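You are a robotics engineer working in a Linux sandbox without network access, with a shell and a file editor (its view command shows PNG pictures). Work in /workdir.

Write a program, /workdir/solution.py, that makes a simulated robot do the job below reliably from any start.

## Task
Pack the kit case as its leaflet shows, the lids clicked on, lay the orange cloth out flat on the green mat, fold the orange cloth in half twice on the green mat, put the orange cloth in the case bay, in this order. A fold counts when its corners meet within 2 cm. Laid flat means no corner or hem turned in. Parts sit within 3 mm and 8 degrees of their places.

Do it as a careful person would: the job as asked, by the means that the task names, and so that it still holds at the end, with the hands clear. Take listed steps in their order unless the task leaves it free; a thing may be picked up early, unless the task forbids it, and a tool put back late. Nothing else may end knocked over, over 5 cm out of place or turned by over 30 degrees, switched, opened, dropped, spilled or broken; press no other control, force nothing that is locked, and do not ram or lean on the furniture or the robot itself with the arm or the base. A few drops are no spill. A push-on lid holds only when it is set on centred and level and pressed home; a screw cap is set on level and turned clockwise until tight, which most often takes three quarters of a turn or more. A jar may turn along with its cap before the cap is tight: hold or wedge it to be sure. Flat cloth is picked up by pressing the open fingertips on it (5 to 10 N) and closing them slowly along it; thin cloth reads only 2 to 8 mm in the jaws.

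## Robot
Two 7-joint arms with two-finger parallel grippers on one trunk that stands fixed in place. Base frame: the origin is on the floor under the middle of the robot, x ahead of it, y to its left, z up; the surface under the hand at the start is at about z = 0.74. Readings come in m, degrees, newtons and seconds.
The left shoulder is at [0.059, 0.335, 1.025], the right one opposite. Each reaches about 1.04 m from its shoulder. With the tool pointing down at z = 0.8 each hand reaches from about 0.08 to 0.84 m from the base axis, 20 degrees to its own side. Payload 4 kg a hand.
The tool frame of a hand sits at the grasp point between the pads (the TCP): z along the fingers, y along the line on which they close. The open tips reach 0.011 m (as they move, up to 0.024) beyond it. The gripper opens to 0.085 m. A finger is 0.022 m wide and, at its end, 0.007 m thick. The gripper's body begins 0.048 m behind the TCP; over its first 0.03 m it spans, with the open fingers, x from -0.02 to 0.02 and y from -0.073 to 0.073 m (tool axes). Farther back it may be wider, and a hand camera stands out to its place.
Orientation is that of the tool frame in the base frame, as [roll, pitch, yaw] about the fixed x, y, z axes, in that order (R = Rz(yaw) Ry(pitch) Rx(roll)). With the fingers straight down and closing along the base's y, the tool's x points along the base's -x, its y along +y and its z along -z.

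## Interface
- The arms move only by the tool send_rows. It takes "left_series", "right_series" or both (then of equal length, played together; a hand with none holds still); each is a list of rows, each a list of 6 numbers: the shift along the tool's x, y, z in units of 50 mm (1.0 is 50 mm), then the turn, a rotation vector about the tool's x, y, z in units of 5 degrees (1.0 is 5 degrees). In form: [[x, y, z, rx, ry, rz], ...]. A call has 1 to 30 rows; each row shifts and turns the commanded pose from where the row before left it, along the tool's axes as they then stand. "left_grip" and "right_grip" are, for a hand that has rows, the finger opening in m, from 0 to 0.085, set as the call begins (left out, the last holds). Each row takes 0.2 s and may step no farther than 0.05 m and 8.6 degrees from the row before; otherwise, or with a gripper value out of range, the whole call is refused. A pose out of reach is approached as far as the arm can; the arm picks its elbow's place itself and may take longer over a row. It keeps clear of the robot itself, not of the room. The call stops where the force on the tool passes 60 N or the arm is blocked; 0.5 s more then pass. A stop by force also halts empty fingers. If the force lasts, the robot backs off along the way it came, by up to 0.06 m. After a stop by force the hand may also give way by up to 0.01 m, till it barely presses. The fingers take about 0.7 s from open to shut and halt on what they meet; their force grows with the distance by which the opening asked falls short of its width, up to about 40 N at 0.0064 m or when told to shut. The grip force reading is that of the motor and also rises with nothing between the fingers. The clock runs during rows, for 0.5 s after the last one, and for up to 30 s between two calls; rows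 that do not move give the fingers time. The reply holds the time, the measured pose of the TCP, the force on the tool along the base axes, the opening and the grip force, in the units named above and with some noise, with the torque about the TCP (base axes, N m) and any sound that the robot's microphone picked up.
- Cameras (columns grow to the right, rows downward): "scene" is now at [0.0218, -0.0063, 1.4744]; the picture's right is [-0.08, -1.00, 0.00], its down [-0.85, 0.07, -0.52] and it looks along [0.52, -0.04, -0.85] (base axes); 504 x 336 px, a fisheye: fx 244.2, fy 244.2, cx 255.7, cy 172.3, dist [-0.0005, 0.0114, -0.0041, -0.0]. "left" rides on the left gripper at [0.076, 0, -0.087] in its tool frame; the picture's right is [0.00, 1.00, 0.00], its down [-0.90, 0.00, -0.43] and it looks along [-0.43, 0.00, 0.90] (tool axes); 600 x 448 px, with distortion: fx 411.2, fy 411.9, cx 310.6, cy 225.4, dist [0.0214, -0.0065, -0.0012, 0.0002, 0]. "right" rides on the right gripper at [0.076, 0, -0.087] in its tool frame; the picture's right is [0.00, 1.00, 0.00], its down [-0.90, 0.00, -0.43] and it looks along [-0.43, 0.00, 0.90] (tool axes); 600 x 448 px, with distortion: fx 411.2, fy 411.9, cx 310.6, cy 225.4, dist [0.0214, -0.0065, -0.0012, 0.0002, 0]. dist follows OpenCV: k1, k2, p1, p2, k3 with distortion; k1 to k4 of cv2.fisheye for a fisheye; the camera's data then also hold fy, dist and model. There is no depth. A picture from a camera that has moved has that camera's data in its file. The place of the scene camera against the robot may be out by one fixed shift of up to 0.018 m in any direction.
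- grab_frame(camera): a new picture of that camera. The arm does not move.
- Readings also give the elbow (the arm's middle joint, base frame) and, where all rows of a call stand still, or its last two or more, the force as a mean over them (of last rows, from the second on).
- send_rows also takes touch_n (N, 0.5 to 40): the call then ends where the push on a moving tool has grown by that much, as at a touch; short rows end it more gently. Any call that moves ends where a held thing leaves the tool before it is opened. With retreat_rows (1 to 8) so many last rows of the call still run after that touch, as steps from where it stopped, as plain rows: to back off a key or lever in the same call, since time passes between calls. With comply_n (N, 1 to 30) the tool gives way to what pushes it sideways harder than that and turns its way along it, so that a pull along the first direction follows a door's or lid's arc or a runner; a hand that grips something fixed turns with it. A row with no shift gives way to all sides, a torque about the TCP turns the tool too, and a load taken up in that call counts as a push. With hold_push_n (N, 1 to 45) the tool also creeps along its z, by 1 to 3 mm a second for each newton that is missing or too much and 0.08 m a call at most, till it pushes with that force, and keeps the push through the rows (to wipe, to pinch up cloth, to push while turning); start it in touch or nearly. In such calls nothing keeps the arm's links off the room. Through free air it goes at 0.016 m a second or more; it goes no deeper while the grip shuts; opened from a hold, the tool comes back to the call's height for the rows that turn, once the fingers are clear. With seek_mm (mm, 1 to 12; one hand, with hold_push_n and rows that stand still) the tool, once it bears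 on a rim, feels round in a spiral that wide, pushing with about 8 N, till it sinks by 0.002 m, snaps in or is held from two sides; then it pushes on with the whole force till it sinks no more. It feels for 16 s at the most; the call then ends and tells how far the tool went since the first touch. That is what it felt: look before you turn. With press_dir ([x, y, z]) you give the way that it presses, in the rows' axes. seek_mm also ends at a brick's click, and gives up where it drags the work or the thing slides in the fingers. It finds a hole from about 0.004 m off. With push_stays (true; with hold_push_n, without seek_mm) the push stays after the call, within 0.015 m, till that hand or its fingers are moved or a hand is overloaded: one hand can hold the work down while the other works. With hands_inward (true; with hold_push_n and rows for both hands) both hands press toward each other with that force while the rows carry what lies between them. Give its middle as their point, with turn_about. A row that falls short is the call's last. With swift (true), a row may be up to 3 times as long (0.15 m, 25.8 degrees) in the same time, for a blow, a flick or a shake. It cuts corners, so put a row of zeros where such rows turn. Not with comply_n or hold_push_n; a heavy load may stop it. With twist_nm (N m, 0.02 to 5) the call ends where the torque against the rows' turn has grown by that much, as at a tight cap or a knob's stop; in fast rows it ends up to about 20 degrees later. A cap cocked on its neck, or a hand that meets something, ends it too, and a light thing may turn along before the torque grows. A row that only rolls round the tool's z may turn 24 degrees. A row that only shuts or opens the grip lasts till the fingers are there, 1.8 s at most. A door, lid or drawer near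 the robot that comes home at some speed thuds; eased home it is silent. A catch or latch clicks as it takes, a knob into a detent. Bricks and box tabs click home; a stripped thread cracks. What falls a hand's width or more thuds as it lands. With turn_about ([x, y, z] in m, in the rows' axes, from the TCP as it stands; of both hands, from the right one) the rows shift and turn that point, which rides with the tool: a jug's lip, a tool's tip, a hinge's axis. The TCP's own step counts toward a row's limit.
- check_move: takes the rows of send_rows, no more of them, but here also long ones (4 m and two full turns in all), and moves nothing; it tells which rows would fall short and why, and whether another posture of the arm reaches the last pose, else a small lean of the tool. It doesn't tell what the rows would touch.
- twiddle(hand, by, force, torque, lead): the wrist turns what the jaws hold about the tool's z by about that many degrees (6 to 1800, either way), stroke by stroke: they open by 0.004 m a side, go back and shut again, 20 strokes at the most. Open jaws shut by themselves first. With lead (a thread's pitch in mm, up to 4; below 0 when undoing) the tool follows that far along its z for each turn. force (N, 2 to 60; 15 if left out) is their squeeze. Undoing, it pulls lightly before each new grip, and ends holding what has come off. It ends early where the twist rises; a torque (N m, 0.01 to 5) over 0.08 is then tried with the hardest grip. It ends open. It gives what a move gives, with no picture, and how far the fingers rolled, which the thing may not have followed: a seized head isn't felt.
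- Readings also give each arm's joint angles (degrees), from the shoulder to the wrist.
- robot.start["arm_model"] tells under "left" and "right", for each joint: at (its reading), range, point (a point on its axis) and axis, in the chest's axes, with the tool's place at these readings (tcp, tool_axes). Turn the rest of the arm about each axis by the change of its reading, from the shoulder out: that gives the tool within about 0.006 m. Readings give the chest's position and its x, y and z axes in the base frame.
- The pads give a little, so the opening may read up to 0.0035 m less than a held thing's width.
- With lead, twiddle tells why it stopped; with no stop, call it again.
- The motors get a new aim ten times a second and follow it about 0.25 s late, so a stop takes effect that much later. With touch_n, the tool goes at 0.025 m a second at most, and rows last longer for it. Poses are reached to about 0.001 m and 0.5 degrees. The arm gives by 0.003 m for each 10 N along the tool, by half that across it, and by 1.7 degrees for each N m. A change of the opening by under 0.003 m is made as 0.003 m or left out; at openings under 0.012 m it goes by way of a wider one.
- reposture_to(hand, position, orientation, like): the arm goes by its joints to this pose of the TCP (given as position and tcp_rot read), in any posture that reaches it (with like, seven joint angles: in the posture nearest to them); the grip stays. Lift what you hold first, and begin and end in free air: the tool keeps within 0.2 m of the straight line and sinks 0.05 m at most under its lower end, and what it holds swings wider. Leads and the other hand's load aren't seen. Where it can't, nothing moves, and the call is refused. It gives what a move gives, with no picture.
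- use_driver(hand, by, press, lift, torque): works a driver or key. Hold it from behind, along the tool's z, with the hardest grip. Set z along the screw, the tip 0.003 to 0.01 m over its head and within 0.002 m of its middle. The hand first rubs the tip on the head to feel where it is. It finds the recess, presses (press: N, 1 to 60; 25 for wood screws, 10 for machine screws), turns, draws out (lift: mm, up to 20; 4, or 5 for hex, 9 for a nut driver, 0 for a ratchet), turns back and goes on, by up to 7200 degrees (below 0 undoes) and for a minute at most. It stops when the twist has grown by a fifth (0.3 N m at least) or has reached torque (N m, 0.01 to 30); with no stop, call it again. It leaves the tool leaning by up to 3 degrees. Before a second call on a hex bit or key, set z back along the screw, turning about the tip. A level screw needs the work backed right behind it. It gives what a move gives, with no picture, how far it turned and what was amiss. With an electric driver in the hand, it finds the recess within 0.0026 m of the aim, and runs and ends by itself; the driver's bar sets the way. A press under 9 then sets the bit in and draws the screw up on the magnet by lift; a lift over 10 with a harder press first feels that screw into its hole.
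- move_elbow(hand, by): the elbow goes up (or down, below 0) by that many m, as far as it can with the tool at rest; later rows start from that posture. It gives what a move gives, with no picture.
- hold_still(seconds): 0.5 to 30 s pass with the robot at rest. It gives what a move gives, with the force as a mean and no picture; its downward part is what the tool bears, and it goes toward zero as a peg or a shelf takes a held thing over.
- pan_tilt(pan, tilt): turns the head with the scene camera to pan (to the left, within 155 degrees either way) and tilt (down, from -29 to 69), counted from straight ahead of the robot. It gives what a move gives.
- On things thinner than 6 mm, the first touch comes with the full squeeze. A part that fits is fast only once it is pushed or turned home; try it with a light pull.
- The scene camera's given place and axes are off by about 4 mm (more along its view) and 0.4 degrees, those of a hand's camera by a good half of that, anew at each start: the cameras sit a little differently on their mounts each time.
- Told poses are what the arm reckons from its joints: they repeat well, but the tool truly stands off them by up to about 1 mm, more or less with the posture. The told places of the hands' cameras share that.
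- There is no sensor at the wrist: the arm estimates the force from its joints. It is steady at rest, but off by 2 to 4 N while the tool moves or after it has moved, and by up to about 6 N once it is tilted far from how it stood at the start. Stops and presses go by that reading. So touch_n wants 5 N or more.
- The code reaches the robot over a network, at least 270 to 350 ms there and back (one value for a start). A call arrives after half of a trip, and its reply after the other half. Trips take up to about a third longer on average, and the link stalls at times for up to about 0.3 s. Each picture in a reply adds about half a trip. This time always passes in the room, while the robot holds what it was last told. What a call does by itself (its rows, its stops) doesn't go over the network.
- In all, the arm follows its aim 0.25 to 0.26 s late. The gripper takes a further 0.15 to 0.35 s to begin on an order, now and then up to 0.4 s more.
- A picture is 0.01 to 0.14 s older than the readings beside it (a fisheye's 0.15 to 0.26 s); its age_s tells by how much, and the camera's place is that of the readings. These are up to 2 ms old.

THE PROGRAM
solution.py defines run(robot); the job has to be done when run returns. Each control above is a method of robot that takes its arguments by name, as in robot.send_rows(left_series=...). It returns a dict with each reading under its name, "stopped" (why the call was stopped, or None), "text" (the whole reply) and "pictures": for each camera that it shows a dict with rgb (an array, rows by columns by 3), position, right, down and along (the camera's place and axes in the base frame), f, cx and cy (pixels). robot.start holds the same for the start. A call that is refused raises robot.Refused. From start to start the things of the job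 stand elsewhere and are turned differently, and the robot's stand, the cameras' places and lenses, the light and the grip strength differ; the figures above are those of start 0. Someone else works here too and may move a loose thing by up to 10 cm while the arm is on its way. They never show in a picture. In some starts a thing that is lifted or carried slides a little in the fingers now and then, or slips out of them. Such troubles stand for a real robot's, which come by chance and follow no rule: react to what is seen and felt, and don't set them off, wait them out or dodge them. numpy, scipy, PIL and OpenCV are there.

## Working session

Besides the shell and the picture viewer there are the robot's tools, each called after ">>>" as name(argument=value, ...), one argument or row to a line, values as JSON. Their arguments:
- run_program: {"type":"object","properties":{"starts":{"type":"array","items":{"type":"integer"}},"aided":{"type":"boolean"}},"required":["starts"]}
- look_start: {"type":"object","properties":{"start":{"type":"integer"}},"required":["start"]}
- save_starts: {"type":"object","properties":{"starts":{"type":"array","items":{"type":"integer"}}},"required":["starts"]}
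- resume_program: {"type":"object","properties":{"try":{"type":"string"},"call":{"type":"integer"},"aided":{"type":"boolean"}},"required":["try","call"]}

Start 0 reads:
clock: 0.0
left_position: [0.494, 0.227, 0.9999]
left_tcp_rot: [180.0, 0.0, 180.0]
left_contact_force: [0.0, 0.0, 0.0]
left_moment: [0.0, 0.0, 0.0]
left_grip_width: 0.0853
left_finger_force: 0.1
left_joint angles: [-15.6, 27.2, -44.0, 88.1, 19.4, 72.6, 149.0]
left_elbow: [0.2401, 0.388, 1.4012]
right_position: [0.5171, -0.1668, 1.0077]
right_tcp_rot: [-179.9, 0.1, 179.9]
right_contact_force: [0.0, 0.0, 0.0]
right_moment: [0.0, 0.0, 0.0]
right_grip_width: 0.0853
right_finger_force: 0.0
right_joint angles: [-4.9, 31.5, -41.3, 79.2, 20.8, 76.9, 143.0]
right_elbow: [0.275, -0.355, 1.386]
chest position: [0.0001, 0.0001, 1.0248]
chest axes: [[1.0, -0.0002, 0.0], [0.0002, 1.0, 0.0], [0.0, 0.0, 1.0]]
head pan, tilt: [-4.6, 58.7]
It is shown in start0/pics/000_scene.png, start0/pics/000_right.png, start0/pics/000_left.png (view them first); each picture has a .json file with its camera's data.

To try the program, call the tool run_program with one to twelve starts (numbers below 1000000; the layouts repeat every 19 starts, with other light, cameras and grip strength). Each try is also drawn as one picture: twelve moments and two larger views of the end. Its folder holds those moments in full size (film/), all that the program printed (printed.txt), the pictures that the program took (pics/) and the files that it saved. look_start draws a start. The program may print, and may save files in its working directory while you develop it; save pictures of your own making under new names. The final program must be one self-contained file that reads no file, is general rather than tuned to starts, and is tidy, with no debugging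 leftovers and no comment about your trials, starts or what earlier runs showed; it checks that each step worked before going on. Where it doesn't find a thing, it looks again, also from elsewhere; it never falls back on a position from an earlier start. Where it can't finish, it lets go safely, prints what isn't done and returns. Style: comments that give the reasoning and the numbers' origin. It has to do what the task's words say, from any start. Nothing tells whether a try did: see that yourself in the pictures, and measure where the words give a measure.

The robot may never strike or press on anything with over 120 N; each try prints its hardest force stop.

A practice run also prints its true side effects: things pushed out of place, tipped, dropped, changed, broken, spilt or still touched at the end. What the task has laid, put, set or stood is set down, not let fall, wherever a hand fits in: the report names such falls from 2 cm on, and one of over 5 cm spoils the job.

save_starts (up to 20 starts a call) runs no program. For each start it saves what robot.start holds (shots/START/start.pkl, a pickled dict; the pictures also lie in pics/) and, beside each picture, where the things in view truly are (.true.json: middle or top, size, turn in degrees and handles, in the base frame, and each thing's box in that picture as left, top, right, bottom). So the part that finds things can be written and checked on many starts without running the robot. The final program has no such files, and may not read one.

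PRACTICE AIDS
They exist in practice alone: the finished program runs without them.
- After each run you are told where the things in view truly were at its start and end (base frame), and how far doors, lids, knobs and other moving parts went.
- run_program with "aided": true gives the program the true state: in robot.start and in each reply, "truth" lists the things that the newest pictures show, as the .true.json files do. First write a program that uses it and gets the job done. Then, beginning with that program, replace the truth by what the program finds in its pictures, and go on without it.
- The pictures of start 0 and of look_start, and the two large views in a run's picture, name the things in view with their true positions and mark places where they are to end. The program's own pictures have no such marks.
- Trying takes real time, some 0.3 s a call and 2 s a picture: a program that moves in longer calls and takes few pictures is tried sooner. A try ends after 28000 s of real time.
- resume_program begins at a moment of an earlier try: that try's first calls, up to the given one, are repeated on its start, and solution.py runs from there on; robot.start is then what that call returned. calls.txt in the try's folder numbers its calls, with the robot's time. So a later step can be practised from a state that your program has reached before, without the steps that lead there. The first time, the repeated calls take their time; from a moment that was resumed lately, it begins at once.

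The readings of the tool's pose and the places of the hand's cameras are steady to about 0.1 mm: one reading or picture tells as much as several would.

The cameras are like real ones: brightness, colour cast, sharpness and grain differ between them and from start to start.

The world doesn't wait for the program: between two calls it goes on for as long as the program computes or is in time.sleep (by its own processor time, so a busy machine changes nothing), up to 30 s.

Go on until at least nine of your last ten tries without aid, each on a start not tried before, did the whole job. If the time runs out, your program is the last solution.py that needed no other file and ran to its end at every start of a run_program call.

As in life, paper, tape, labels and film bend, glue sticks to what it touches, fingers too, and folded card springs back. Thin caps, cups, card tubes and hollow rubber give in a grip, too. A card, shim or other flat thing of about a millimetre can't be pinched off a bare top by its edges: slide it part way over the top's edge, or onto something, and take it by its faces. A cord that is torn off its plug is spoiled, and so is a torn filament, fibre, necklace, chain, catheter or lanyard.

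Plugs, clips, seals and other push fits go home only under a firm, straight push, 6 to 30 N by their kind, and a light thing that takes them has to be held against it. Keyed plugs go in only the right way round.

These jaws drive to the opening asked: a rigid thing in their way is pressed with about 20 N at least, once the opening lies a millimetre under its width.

```bash
cd /workdir; ls -laR . | head -50; nproc; free -g; python3 -c "import cv2, numpy, scipy; print(cv2.__version__, numpy.__version__, scipy.__version__)"; python3 --version; pip list 2>/dev/null
```

```text
.:
total 16
drwxr-xr-x  4 agent agent 4096 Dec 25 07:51 .
drwxr-xr-x 22 root  root  4096 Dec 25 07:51 ..
drwxr-xr-x  2 agent agent 4096 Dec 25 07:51 pics
drwxr-xr-x  3 agent agent 4096 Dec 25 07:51 start0

./pics:
total 8
drwxr-xr-x 2 agent agent 4096 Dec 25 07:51 .
drwxr-xr-x 4 agent agent 4096 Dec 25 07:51 ..

./start0:
total 12
drwxr-xr-x 3 agent agent 4096 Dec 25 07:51 .
drwxr-xr-x 4 agent agent 4096 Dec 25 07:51 ..
drwxr-xr-x 2 agent agent 4096 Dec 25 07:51 pics

./start0/pics:
total 892
drwxr-xr-x 2 agent agent   4096 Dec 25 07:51 .
drwxr-xr-x 3 agent agent   4096 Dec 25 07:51 ..
-rw-r--r-- 1 agent agent    272 Jan  1  1970 000_left.json
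-rw-r--r-- 1 agent agent 306362 Jan  1  1970 000_left.png
-rw-r--r-- 1 agent agent    273 Jan  1  1970 000_right.json
-rw-r--r-- 1 agent agent 296961 Jan  1  1970 000_right.png
-rw-r--r-- 1 agent agent    273 Jan  1  1970 000_scene.json
-rw-r--r-- 1 agent agent 283304 Jan  1  1970 000_scene.png
2
               total        used        free      shared  buff/cache   available
Mem:               3           0           3           0           0           3
Swap:              0           0           0
4.12.0 2.3.5 1.16.1
Python 3.13.15
```

View /workdir/start0/pics/000_scene.png

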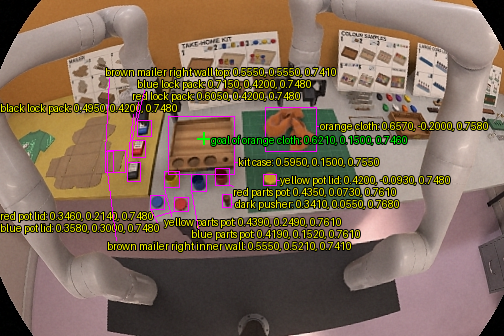

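View /workdir/start0/pics/000_right.png

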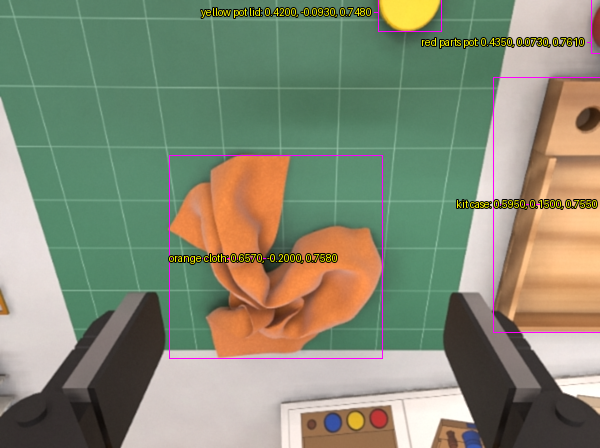

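View /workdir/start0/pics/000_left.png

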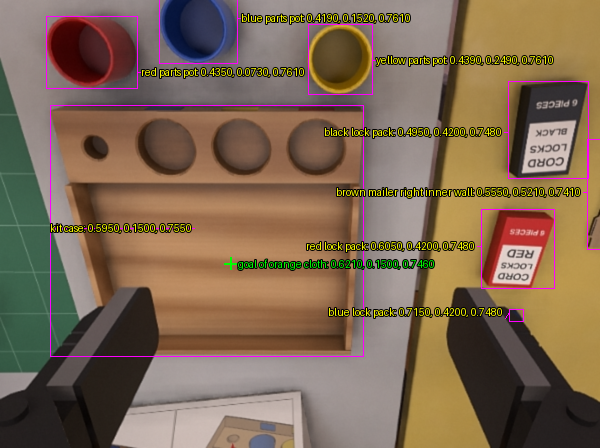

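>>> save_starts(
  starts=[0,1,2,3,4,5,6,7,8,9,10,11,12,13,14,15,16,17,18],
)

```text
shots/0: start.pkl, pics/000_scene.true.json, pics/000_right.true.json, pics/000_left.true.json
shots/1: start.pkl, pics/000_scene.true.json, pics/000_right.true.json, pics/000_left.true.json
shots/2: start.pkl, pics/000_scene.true.json, pics/000_right.true.json, pics/000_left.true.json
shots/3: start.pkl, pics/000_scene.true.json, pics/000_right.true.json, pics/000_left.true.json
shots/4: start.pkl, pics/000_scene.true.json, pics/000_right.true.json, pics/000_left.true.json
shots/5: start.pkl, pics/000_scene.true.json, pics/000_right.true.json, pics/000_left.true.json
shots/6: start.pkl, pics/000_scene.true.json, pics/000_right.true.json, pics/000_left.true.json
shots/7: start.pkl, pics/000_scene.true.json, pics/000_right.true.json, pics/000_left.true.json
shots/8: start.pkl, pics/000_scene.true.json, pics/000_right.true.json, pics/000_left.true.json
shots/9: start.pkl, pics/000_scene.true.json, pics/000_right.true.json, pics/000_left.true.json
shots/10: start.pkl, pics/000_scene.true.json, pics/000_right.true.json, pics/000_left.true.json
shots/11: start.pkl, pics/000_scene.true.json, pics/000_right.true.json, pics/000_left.true.json
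shots/12: start.pkl, pics/000_scene.true.json, pics/000_right.true.json, pics/000_left.true.json
shots/13: start.pkl, pics/000_scene.true.json, pics/000_right.true.json, pics/000_left.true.json
shots/14: start.pkl, pics/000_scene.true.json, pics/000_right.true.json, pics/000_left.true.json
shots/15: start.pkl, pics/000_scene.true.json, pics/000_right.true.json, pics/000_left.true.json
shots/16: start.pkl, pics/000_scene.true.json, pics/000_right.true.json, pics/000_left.true.json
shots/17: start.pkl, pics/000_scene.true.json, pics/000_right.true.json, pics/000_left.true.json
shots/18: start.pkl, pics/000_scene.true.json, pics/000_right.true.json, pics/000_left.true.json
```

```bash
cd /workdir; cat start0/pics/*.json; echo; ls -R shots | head -30; ls pics | head
```

```text
{"position": [0.4175, 0.227, 1.0865], "right": [0.001, 1.0, 0.0024], "down": [0.9025, -0.0019, 0.4306], "along": [0.4306, 0.0017, -0.9025], "f": 411.2, "cx": 310.6, "cy": 225.4, "fy": 411.9, "dist": [0.0214, -0.0065, -0.0012, 0.0002, 0], "model": "radial", "age_s": 0.103}{"position": [0.441, -0.1671, 1.0946], "right": [0.0032, 1.0, 0.002], "down": [0.9019, -0.0037, 0.4321], "along": [0.4321, 0.0004, -0.9019], "f": 411.2, "cx": 310.6, "cy": 225.4, "fy": 411.9, "dist": [0.0214, -0.0065, -0.0012, 0.0002, 0], "model": "radial", "age_s": 0.104}{"position": [0.0218, -0.0063, 1.4744], "right": [-0.0805, -0.9968, 0.0], "down": [-0.8518, 0.0688, -0.5194], "along": [0.5177, -0.0418, -0.8546], "f": 244.2, "cx": 255.7, "cy": 172.3, "fy": 244.2, "dist": [-0.0005, 0.0114, -0.0041, -0.0], "model": "fisheye", "age_s": 0.2}
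shots:
0
1
10
11
12
13
14
15
16
17
18
2
3
4
5
6
7
8
9

shots/0:
pics
start.pkl

shots/0/pics:
000_left.json
000_left.png
000_left.true.json
000_right.json
```

```bash
cd /workdir; python3 -c "
import json,pickle
for c in ['scene']:
    d=json.load(open(f'shots/0/pics/000_{c}.true.json'))
    print(json.dumps(d)[:8000])
s=pickle.load(open('shots/0/start.pkl','rb'))
for k,v in s.items():
    if k=='pictures':
        for c,p in v.items(): print(c,{a:(b if a!='rgb' else (b.shape,b.dtype)) for a,b in p.items()})
    else: print(k,repr(v))
"
```

```text
{"time_s": 0.0, "things": [{"name": "red parts pot", "centre": [0.435, 0.073, 0.761], "size": [0.044, 0.044, 0.042], "yaw": -96.0, "tilt": 0, "foot_top_z": [0.74, 0.782], "box": [215, 168, 229, 185]}, {"name": "yellow parts pot", "centre": [0.439, 0.249, 0.761], "size": [0.044, 0.044, 0.042], "yaw": -89.0, "tilt": 0, "foot_top_z": [0.74, 0.782], "box": [164, 171, 179, 187]}, {"name": "blue parts pot", "centre": [0.419, 0.152, 0.761], "size": [0.044, 0.044, 0.042], "yaw": -117.0, "tilt": 0, "foot_top_z": [0.74, 0.782], "box": [191, 174, 206, 191]}, {"name": "dark pusher", "centre": [0.341, 0.055, 0.768], "size": [0.024, 0.024, 0.056], "yaw": -179.0, "tilt": 0, "foot_top_z": [0.74, 0.796], "box": [222, 194, 231, 207]}, {"name": "red pot lid", "centre": [0.346, 0.214, 0.748], "size": [0.044, 0.044, 0.016], "yaw": 1.0, "tilt": 0, "foot_top_z": [0.74, 0.756], "box": [174, 197, 188, 211]}, {"name": "yellow pot lid", "centre": [0.42, -0.093, 0.748], "size": [0.044, 0.044, 0.016], "yaw": -145.0, "tilt": 0, "foot_top_z": [0.74, 0.756], "box": [263, 174, 276, 185]}, {"name": "blue pot lid", "centre": [0.358, 0.3, 0.748], "size": [0.044, 0.044, 0.016], "yaw": 106.0, "tilt": 0, "foot_top_z": [0.74, 0.756], "box": [150, 195, 164, 209]},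 {"name": "orange cloth", "centre": [0.657, -0.2, 0.758], "corners": [[0.774, -0.268, 0.741], [0.707, -0.113, 0.741], [0.542, -0.182, 0.741], [0.614, -0.3, 0.741]], "top_z": 0.799, "own_corners": [[0.542, -0.182, 0.741], [0.614, -0.3, 0.741], [0.774, -0.268, 0.741], [0.694, -0.141, 0.741]], "lies_open": 0.33, "box": [265, 107, 316, 151]}, {"name": "green mat", "top": [0.535, -0.215, 0.74], "size": [0.41, 0.46], "yaw": -90.0}, {"name": "case bay", "top": [0.621, 0.15, 0.746], "size": [0.228, 0.172], "yaw": -90.0}, {"name": "kit case", "centre": [0.595, 0.15, 0.755], "size": [0.24, 0.236, 0.03], "yaw": -90.0, "tilt": 0, "foot_top_z": [0.74, 0.77], "box": [168, 116, 234, 174]}, {"name": "black lock pack", "centre": [0.495, 0.42, 0.748], "size": [0.042, 0.072, 0.017], "yaw": -86.0, "tilt": 0, "foot_top_z": [0.74, 0.757], "box": [127, 162, 140, 181]}, {"name": "red lock pack", "centre": [0.605, 0.42, 0.748], "size": [0.042, 0.072, 0.017], "yaw": -93.0, "tilt": 0, "foot_top_z": [0.74, 0.757], "box": [132, 140, 145, 157]}, {"name": "blue lock pack", "centre": [0.715, 0.42, 0.748], "size": [0.042, 0.072, 0.017], "yaw": -88.0, "tilt": 0, "foot_top_z": [0.74, 0.757], "box": [137, 120, 151, 136]}, {"name": "brown mailer right inner wall", "centre": [0.555, 0.521, 0.741], "handles": [[0.555, 0.497, 0.741]], "moves": "turns", "axis": [-1.0, 0.0, 0.0], "pivot": [0.555, 0.552, 0.741], "now": 0.0, "shut_open": [90.0, 0.0], "box": [107, 150, 125, 172]}, {"name": "brown mailer right wall top", "centre": [0.555, 0.555, 0.741], "moves": "turns", "axis": [-1.0, 0.0, 0.0], "pivot": [0.555, 0.559, 0.741], "now": 0.0, "shut_open": [90.0, 0.0], "box": [105, 151, 113, 172]}]}
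stopped None
text 'clock: 0.0\nleft_position: [0.494, 0.227, 0.9999]\nleft_tcp_rot: [180.0, 0.0, 180.0]\nleft_contact_force: [0.0, 0.0, 0.0]\nleft_moment: [0.0, 0.0, 0.0]\nleft_grip_width: 0.0853\nleft_finger_force: 0.1\nleft_joint angles: [-15.6, 27.2, -44.0, 88.1, 19.4, 72.6, 149.0]\nleft_elbow: [0.2401, 0.388, 1.4012]\nright_position: [0.5171, -0.1668, 1.0077]\nright_tcp_rot: [-179.9, 0.1, 179.9]\nright_contact_force: [0.0, 0.0, 0.0]\nright_moment: [0.0, 0.0, 0.0]\nright_grip_width: 0.0853\nright_finger_force: 0.0\nright_joint angles: [-4.9, 31.5, -41.3, 79.2, 20.8, 76.9, 143.0]\nright_elbow: [0.275, -0.355, 1.386]\nchest position: [0.0001, 0.0001, 1.0248]\nchest axes: [[1.0, -0.0002, 0.0], [0.0002, 1.0, 0.0], [0.0, 0.0, 1.0]]\nhead pan, tilt: [-4.6, 58.7]'
clock 0.0
left_position [0.494, 0.227, 0.9999]
left_tcp_rot [180.0, 0.0, 180.0]
left_contact_force [0.0, 0.0, 0.0]
left_moment [0.0, 0.0, 0.0]
left_grip_width 0.0853
left_finger_force 0.1
left_joint angles [-15.6, 27.2, -44.0, 88.1, 19.4, 72.6, 149.0]
left_elbow [0.2401, 0.388, 1.4012]
right_position [0.5171, -0.1668, 1.0077]
right_tcp_rot [-179.9, 0.1, 179.9]
right_contact_force [0.0, 0.0, 0.0]
right_moment [0.0, 0.0, 0.0]
right_grip_width 0.0853
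right_finger_force 0.0
right_joint angles [-4.9, 31.5, -41.3, 79.2, 20.8, 76.9, 143.0]
right_elbow [0.275, -0.355, 1.386]
chest position [0.0001, 0.0001, 1.0248]
chest axes [[1.0, -0.0002, 0.0], [0.0002, 1.0, 0.0], [0.0, 0.0, 1.0]]
head pan, tilt [-4.6, 58.7]
scene {'position': array([ 0.0218, -0.0063,  1.4744]), 'right': array([-0.0805, -0.9968,  0.    ]), 'down': array([-0.8518,  0.0688, -0.5194]), 'along': array([ 0.5177, -0.0418, -0.8546]), 'f': 244.2, 'cx': 255.7, 'cy': 172.3, 'fy': 244.2, 'dist': array([-0.0005,  0.0114, -0.0041, -0.    ]), 'model': 'fisheye', 'age_s': 0.2, 'rgb': ((336, 504, 3), dtype('uint8'))}
right {'position': array([ 0.441 , -0.1671,  1.0946]), 'right': array([0.0032, 1.    , 0.002 ]), 'down': array([ 0.9019, -0.0037,  0.4321]), 'along': array([ 4.321e-01,  4.000e-04, -9.019e-01]), 'f': 411.2, 'cx': 310.6, 'cy': 225.4, 'fy': 411.9, 'dist': array([ 0.0214, -0.0065, -0.0012,  0.0002,  0.    ]), 'model': 'radial', 'age_s': 0.104, 'rgb': ((448, 600, 3), dtype('uint8'))}
left {'position': array([0.4175, 0.227 , 1.0865]), 'right': array([0.001 , 1.    , 0.0024]), 'down': array([ 0.9025, -0.0019,  0.4306]), 'along': array([ 0.4306,  0.0017, -0.9025]), 'f': 411.2, 'cx': 310.6, 'cy': 225.4, 'fy': 411.9, 'dist': array([ 0.0214, -0.0065, -0.0012,  0.0002,  0.    ]), 'model': 'radial', 'age_s': 0.103, 'rgb': ((448, 600, 3), dtype('uint8'))}
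arm_model {'left': {'at': [-15.63, 27.19, -43.99, 88.05, 19.41, 72.61, 148.97], 'range': [[-175.0, 175.0], [-126.0, 126.0], [-175.0, 175.0], [2.0, 145.0], [-175.0, 175.0], [-117.0, 117.0], [-175.0, 175.0]], 'point': [[0.06, 0.33, -0.1284], [0.0586, 0.3352, 0.0], [0.1494, 0.3672, 0.1871], [0.2394, 0.3876, 0.3763], [0.4074, 0.2796, 0.3161], [0.4939, 0.2274, 0.2845], [0.4939, 0.2272, 0.1171]], 'axis': [[0.0, 0.0, -1.0], [-0.2694, 0.963, 0.0], [0.44, 0.1231, 0.8895], [0.401, 0.8593, -0.3173], [0.8179, -0.4919, -0.2984], [0.5153, 0.857, -0.0001], [0.0003, -0.0004, -1.0]], 'slides': [False, False, False, False, False, False, False], 'tcp': [0.4939, 0.2271, -0.025], 'tool_axes': [[-1.0, -0.0001, -0.0003], [-0.0001, 1.0, -0.0004], [0.0003, -0.0004, -1.0]]}, 'right': {'at': [-4.89, 31.49, -41.32, 79.17, 20.85, 76.93, 143.01], 'range': [[-175.0, 175.0], [-126.0, 126.0], [-175.0, 175.0], [2.0, 145.0], [-175.0, 175.0], [-117.0, 117.0], [-175.0, 175.0]], 'point': [[0.06, -0.33, -0.1284], [0.0595, -0.3354, 0.0], [0.1685, -0.3511, 0.1794], [0.2748, -0.3554, 0.361], [0.4342, -0.2285, 0.3162], [0.5167, -0.1665, 0.2924], [0.5169, -0.1665, 0.1249]], 'axis': [[0.0, 0.0, 1.0], [0.0853, 0.9964, 0.0], [-0.5205, 0.0446, -0.8527], [-0.497, 0.7963, 0.345], [-0.7797, -0.5842, 0.2252], [-0.6, 0.8, -0.0019], [-0.0019, 0.001, 1.0]], 'slides': [False, False, False, False, False, False, False], 'tcp': [0.5172, -0.1667, -0.0171], 'tool_axes': [[-1.0, 0.0021, -0.0019], [0.0021, 1.0, -0.001], [0.0019, -0.001, -1.0]]}}
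```

```bash
cd /workdir; mkdir -p v; python3 -c "
import cv2,numpy as np
im=cv2.imread('shots/0/pics/000_scene.png'); cv2.imwrite('v/a.png',cv2.resize(im,None,fx=3,fy=3,interpolation=cv2.INTER_CUBIC))
"
```

```text
(no output)
```

View /workdir/v/a.png

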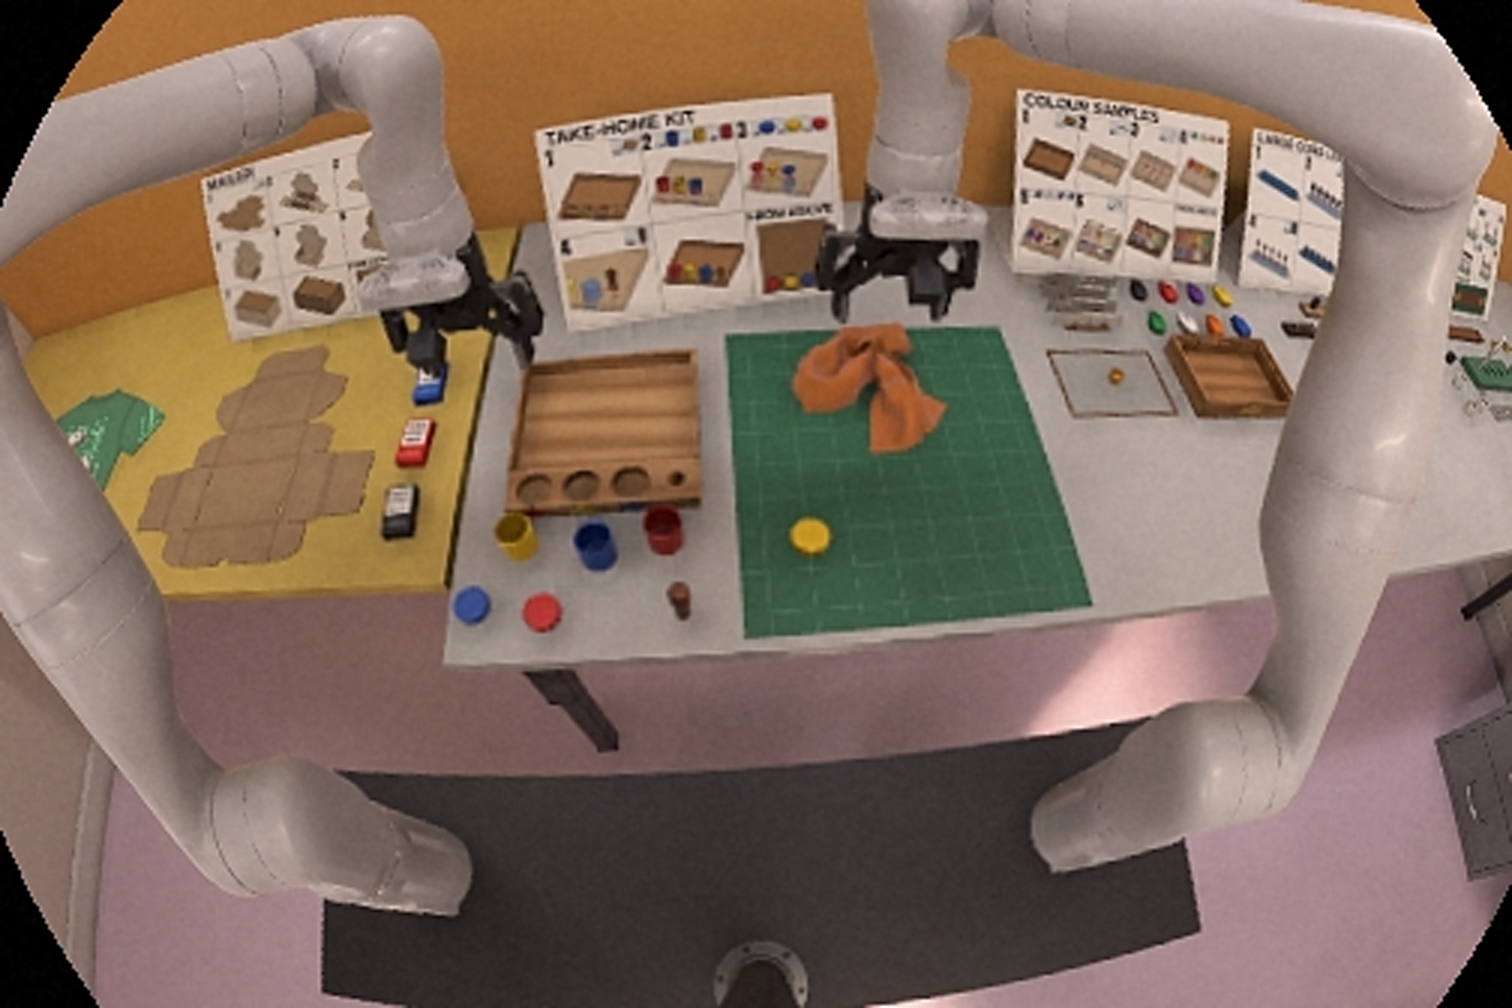

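```bash
cd /workdir; python3 -c "
import cv2,numpy as np
ims=[]
for s in range(19):
    im=cv2.imread(f'shots/{s}/pics/000_scene.png')[10:250,100:420]
    im=cv2.resize(im,None,fx=2,fy=2,interpolation=cv2.INTER_CUBIC)
    cv2.putText(im,str(s),(5,25),0,1,(0,255,255),2)
    ims.append(im)
ims.append(ims[0]*0);ims.append(ims[0]*0)
for k in range(3):
    sub=ims[k*6+1:k*6+7]
    cv2.imwrite(f'v/m{k}.png',np.vstack([np.hstack(sub[:3]),np.hstack(sub[3:])]))
"
python3 -c "
import json,pickle
for s in range(19):
    th={}
    for c in ['scene','left','right']:
        for t in json.load(open(f'/workdir/shots/{s}/pics/000_{c}.true.json'))['things']: th[t['name']]=t
    st=pickle.load(open(f'/workdir/shots/{s}/start.pkl','rb'))
    print(s,st['left_position'],st['right_position'],st['head pan, tilt'])
    for n in ['kit case','green mat','orange cloth','red parts pot','yellow parts pot','blue parts pot','red pot lid','yellow pot lid','blue pot lid','dark pusher']:
        t=th.get(n)
        if t: print('   ',n,t.get('centre',t.get('top')),t.get('size'),t.get('yaw'),t.get('tilt'),t.get('lies_open',''),t.get('own_corners',''))
        else: print('   ',n,'MISSING')
" | head -120
```

```text
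0 [0.494, 0.227, 0.9999] [0.5171, -0.1668, 1.0077] [-4.6, 58.7]
    kit case [0.595, 0.15, 0.755] [0.24, 0.236, 0.03] -90.0 0  
    green mat [0.535, -0.215, 0.74] [0.41, 0.46] -90.0 None  
    orange cloth [0.657, -0.2, 0.758] None None None 0.33 [[0.542, -0.182, 0.741], [0.614, -0.3, 0.741], [0.774, -0.268, 0.741], [0.694, -0.141, 0.741]]
    red parts pot [0.435, 0.073, 0.761] [0.044, 0.044, 0.042] -96.0 0  
    yellow parts pot [0.439, 0.249, 0.761] [0.044, 0.044, 0.042] -89.0 0  
    blue parts pot [0.419, 0.152, 0.761] [0.044, 0.044, 0.042] -117.0 0  
    red pot lid [0.346, 0.214, 0.748] [0.044, 0.044, 0.016] 1.0 0  
    yellow pot lid [0.42, -0.093, 0.748] [0.044, 0.044, 0.016] -145.0 0  
    blue pot lid [0.358, 0.3, 0.748] [0.044, 0.044, 0.016] 106.0 0  
    dark pusher [0.341, 0.055, 0.768] [0.024, 0.024, 0.056] -179.0 0  
1 [0.464, 0.2835, 1.0597] [0.5008, -0.2117, 0.9865] [2.4, 44.7]
    kit case [0.695, 0.2, 0.755] [0.24, 0.236, 0.03] -90.0 0  
    green mat [0.635, -0.165, 0.74] [0.41, 0.46] -90.0 None  
    orange cloth [0.678, -0.09, 0.762] None None None 0.26 [[0.574, -0.075, 0.741], [0.667, -0.187, 0.741], [0.689, -0.153, 0.741], [0.717, 0.017, 0.741]]
    red parts pot [0.459, 0.236, 0.761] [0.044, 0.044, 0.042] -97.0 0  
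    yellow parts pot [0.521, 0.317, 0.761] [0.044, 0.044, 0.042] -104.0 0  
    blue parts pot [0.539, -0.135, 0.761] [0.044, 0.044, 0.042] 137.0 0  
    red pot lid [0.592, 0.362, 0.748] [0.044, 0.044, 0.016] -6.0 0  
    yellow pot lid [0.474, 0.123, 0.748] [0.044, 0.044, 0.016] -111.0 0  
    blue pot lid [0.44, 0.338, 0.748] [0.044, 0.044, 0.016] -35.0 0  
    dark pusher [0.54, 0.172, 0.768] [0.024, 0.024, 0.056] 139.0 0  
2 [0.482, 0.2505, 1.0132] [0.5313, -0.1152, 0.9997] [-19.7, 46.7]
    kit case [0.645, 0.25, 0.755] [0.24, 0.236, 0.03] -90.0 0  
    green mat [0.585, -0.115, 0.74] [0.41, 0.46] -90.0 None  
    orange cloth [0.619, -0.134, 0.761] None None None 0.31 [[0.522, -0.13, 0.741], [0.595, -0.234, 0.742], [0.745, -0.178, 0.741], [0.64, -0.03, 0.741]]
    red parts pot [0.444, 0.209, 0.761] [0.044, 0.044, 0.042] -134.0 0  
    yellow parts pot [0.456, 0.368, 0.761] [0.044, 0.044, 0.042] -91.0 0  
    blue parts pot [0.384, 0.01, 0.761] [0.044, 0.044, 0.042] 107.0 0  
    red pot lid [0.472, 0.296, 0.748] [0.044, 0.044, 0.016] -23.0 0  
    yellow pot lid [0.366, 0.248, 0.748] [0.044, 0.044, 0.016] 4.0 0  
    blue pot lid [0.388, 0.324, 0.748] [0.044, 0.044, 0.016] -151.0 0  
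    dark pusher [0.403, 0.077, 0.768] [0.024, 0.024, 0.056] 118.0 0  
3 [0.5459, 0.3084, 0.9838] [0.5332, -0.1025, 0.993] [-14.8, 68.8]
    kit case [0.595, 0.25, 0.755] [0.24, 0.236, 0.03] -90.0 0  
    green mat [0.535, -0.115, 0.74] [0.41, 0.46] -90.0 None  
    orange cloth [0.583, -0.162, 0.761] None None None 0.24 [[0.492, -0.139, 0.741], [0.574, -0.257, 0.741], [0.565, -0.243, 0.743], [0.627, -0.074, 0.741]]
    red parts pot [0.339, 0.167, 0.761] [0.044, 0.044, 0.042] -70.0 0  
    yellow parts pot [0.43, 0.379, 0.761] [0.044, 0.044, 0.042] 84.0 0  
    blue parts pot [0.43, 0.289, 0.761] [0.044, 0.044, 0.042] -102.0 0  
    red pot lid [0.346, 0.335, 0.748] [0.044, 0.044, 0.016] -114.0 0  
    yellow pot lid [0.427, 0.042, 0.748] [0.044, 0.044, 0.016] -30.0 0  
    blue pot lid [0.421, 0.156, 0.748] [0.044, 0.044, 0.016] -41.0 0  
    dark pusher [0.52, -0.052, 0.768] [0.024, 0.024, 0.056] -13.0 0  
4 [0.5052, 0.1998, 1.0555] [0.4894, -0.236, 0.99] [-30.5, 52.5]
    kit case [0.645, 0.2, 0.755] [0.24, 0.236, 0.03] -90.0 0  
    green mat [0.585, -0.165, 0.74] [0.41, 0.46] -90.0 None  
    orange cloth [0.66, -0.119, 0.759] None None None 0.26 [[0.573, -0.099, 0.741], [0.646, -0.211, 0.741], [0.643, -0.194, 0.743], [0.71, -0.046, 0.741]]
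    red parts pot [0.459, 0.19, 0.761] [0.044, 0.044, 0.042] -108.0 0  
    yellow parts pot [0.466, 0.29, 0.761] [0.044, 0.044, 0.042] -105.0 0  
    blue parts pot [0.456, -0.017, 0.761] [0.044, 0.044, 0.042] -108.0 0  
    red pot lid [0.379, 0.254, 0.748] [0.044, 0.044, 0.016] -28.0 0  
    yellow pot lid [0.386, 0.129, 0.748] [0.044, 0.044, 0.016] -156.0 0  
    blue pot lid [0.376, 0.057, 0.748] [0.044, 0.044, 0.016] 79.0 0  
    dark pusher [0.463, 0.077, 0.768] [0.024, 0.024, 0.056] -17.0 0  
5 [0.5196, 0.35, 0.9804] [0.4453, -0.1137, 1.0863] [-11.4, 54.4]
    kit case [0.745, 0.25, 0.755] [0.24, 0.236, 0.03] -90.0 0  
    green mat [0.685, -0.115, 0.74] [0.41, 0.46] -90.0 None  
    orange cloth [0.77, -0.131, 0.759] None None None 0.27 [[0.653, -0.098, 0.761], [0.715, -0.222, 0.741], [0.755, -0.194, 0.741], [0.842, -0.07, 0.741]]
    red parts pot [0.583, 0.152, 0.761] [0.044, 0.044, 0.042] -104.0 0  
    yellow parts pot [0.534, 0.376, 0.761] [0.044, 0.044, 0.042] -85.0 0  
    blue parts pot [0.524, 0.077, 0.761] [0.044, 0.044, 0.042] -17.0 0  
    red pot lid [0.492, 0.286, 0.748] [0.044, 0.044, 0.016] -84.0 0  
    yellow pot lid [0.511, 0.185, 0.748] [0.044, 0.044, 0.016] -67.0 0  
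    blue pot lid [0.573, 0.296, 0.748] [0.044, 0.044, 0.016] 71.0 0  
    dark pusher [0.479, 0.346, 0.768] [0.024, 0.024, 0.056] 2.0 0  
6 [0.4542, 0.0691, 1.036] [0.4526, -0.3009, 1.0709] [-3.1, 41.1]
    kit case [0.595, 0.1, 0.755] [0.24, 0.236, 0.03] -90.0 0  
    green mat [0.535, -0.265, 0.74] [0.41, 0.46] -90.0 None  
    orange cloth [0.637, -0.227, 0.763] None None None 0.23 [[0.562, -0.205, 0.741], [0.634, -0.327, 0.742], [0.649, -0.297, 0.746], [0.637, -0.131, 0.741]]
    red parts pot [0.398, 0.006, 0.761] [0.044, 0.044, 0.042] -145.0 0  
    yellow parts pot [0.391, 0.237, 0.761] [0.044, 0.044, 0.042] 176.0 0  
    blue parts pot [0.344, 0.091, 0.761] [0.044, 0.044, 0.042] 164.0 0  
    red pot lid [0.389, -0.186, 0.748] [0.044, 0.044, 0.016] -10.0 0  
    yellow pot lid [0.321, 0.017, 0.748] [0.044, 0.044, 0.016] 40.0 0  
    blue pot lid [0.491, -0.167, 0.748] [0.044, 0.044, 0.016] -27.0 0  
    dark pusher [0.392, 0.162, 0.768] [0.024, 0.024, 0.056] -1.0 0  
7 [0.4872, 0.2404, 1.0748] [0.4856, -0.244, 1.0258] [-19.9, 68.8]
    kit case [0.645, 0.2, 0.755] [0.24, 0.236, 0.03] -90.0 0  
    green mat [0.585, -0.165, 0.74] [0.41, 0.46] -90.0 None  
    orange cloth [0.657, -0.124, 0.759] None None None 0.29 [[0.574, -0.089, 0.741], [0.614, -0.229, 0.741], [0.754, -0.197, 0.742], [0.699, -0.051, 0.742]]
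    red parts pot [0.465, 0.121, 0.761] [0.044, 0.044, 0.042] -80.0 0  
    yellow parts pot [0.455, 0.289, 0.761] [0.044, 0.044, 0.042] -125.0 0  
    blue parts pot [0.508, -0.063, 0.761] [0.044, 0.044, 0.042] -37.0 0  
    red pot lid [0.374, 0.274, 0.748] [0.044, 0.044, 0.016] -32.0 0  
    yellow pot lid [0.416, 0.197, 0.748] [0.044, 0.044, 0.016] 93.0 0  
    blue pot lid [0.478, 0.204, 0.748] [0.044, 0.044, 0.016] -177.0 0  
    dark pusher [0.405, 0.104, 0.768] [0.024, 0.024, 0.056] 95.0 0  
8 [0.5227, 0.3813, 0.9802] [0.4458, -0.1121, 1.054] [-1.7, 54.8]
    kit case [0.745, 0.25, 0.755] [0.24, 0.236, 0.03] -90.0 0  
    green mat [0.685, -0.115, 0.74] [0.41, 0.46] -90.0 None  
    orange cloth [0.766, -0.139, 0.759] None None None 0.25 [[0.676, -0.127, 0.742], [0.764, -0.216, 0.741], [0.766, -0.217, 0.747], [0.796, -0.054, 0.751]]
    red parts pot [0.55, 0.191, 0.761] [0.044, 0.044, 0.042] 74.0 0  
    yellow parts pot [0.62, 0.412, 0.761] [0.044, 0.044, 0.042] -90.0 0  
    blue parts pot [0.57, 0.268, 0.761] [0.044, 0.044, 0.042] -81.0 0  
    red pot lid [0.48, 0.248, 0.748] [0.044, 0.044, 0.016] -89.0 0  
    yellow pot lid [0.563, -0.034, 0.748] [0.044, 0.044, 0.016] 91.0 0  
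    blue pot lid [0.516, 0.36, 0.748] [0.044, 0.044, 0.016] -11.0 0  
    dark pusher [0.541, 0.055, 0.768] [0.024, 0.024, 0.056] -33.0 0  
9 [0.5089, 0.1901, 0.9951] [0.4832, -0.2493, 1.0109] [15.2, 44.5]
    kit case [0.595, 0.15, 0.755] [0.24, 0.236, 0.03] -90.0 0  
    green mat [0.535, -0.215, 0.74] [0.41, 0.46] -90.0 None  
    orange cloth [0.64, -0.254, 0.761] None None None 0.28 [[0.557, -0.239, 0.741], [0.626, -0.361, 0.742], [0.76, -0.28, 0.741], [0.638, -0.151, 0.742]]
    red parts pot [0.413, 0.098, 0.761] [0.044, 0.044, 0.042] -98.0 0  
    yellow parts pot [0.339, 0.2, 0.761] [0.044, 0.044, 0.042] 125.0 0  
    blue parts pot [0.572, -0.046, 0.761] [0.044, 0.044, 0.042] 42.0 0  
    red pot lid [0.342, 0.062, 0.748] [0.044, 0.044, 0.016] -172.0 0  
    yellow pot lid [0.421, 0.212, 0.748] [0.044, 0.044, 0.016] 139.0 0  
    blue pot lid [0.415, 0.292, 0.748] [0.044, 0.044, 0.016] -113.0 0  
    dark pusher [0.468, -0.042, 0.768] [0.024, 0.024, 0.056] 107.0 0  
10 [0.4688, 0.3493, 1.0729] [0.5345, -0.0982, 1.0247] [14.0, 59.1]
    kit case [0.745, 0.3, 0.755] [0.24, 0.236, 0.03] -90.0 0  
    green mat [0.685, -0.065, 0.74] [0.41, 0.46] -90.0 None  
    orange cloth [0.694, -0.091, 0.763] None None None 0.24 [[0.611, -0.086, 0.741], [0.68, -0.179, 0.742], [0.699, -0.135, 0.758], [0.721, 0.024, 0.741]]
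    red parts pot [0.501, 0.344, 0.761] [0.044, 0.044, 0.042] 167.0 0  
    yellow parts pot [0.581, 0.328, 0.761] [0.044, 0.044, 0.042] -54.0 0  
    blue parts pot [0.531, 0.121, 0.761] [0.044, 0.044, 0.042] 151.0 0  
    red pot lid [0.501, 0.418, 0.748] [0.044, 0.044, 0.016] 157.0 0  
    yellow pot lid [0.497, 0.251, 0.748] [0.044, 0.044, 0.016] 17.0 0  
    blue pot lid [0.651, 0.46, 0.748] [0.044, 0.044, 0.016] -105.0 0  
```

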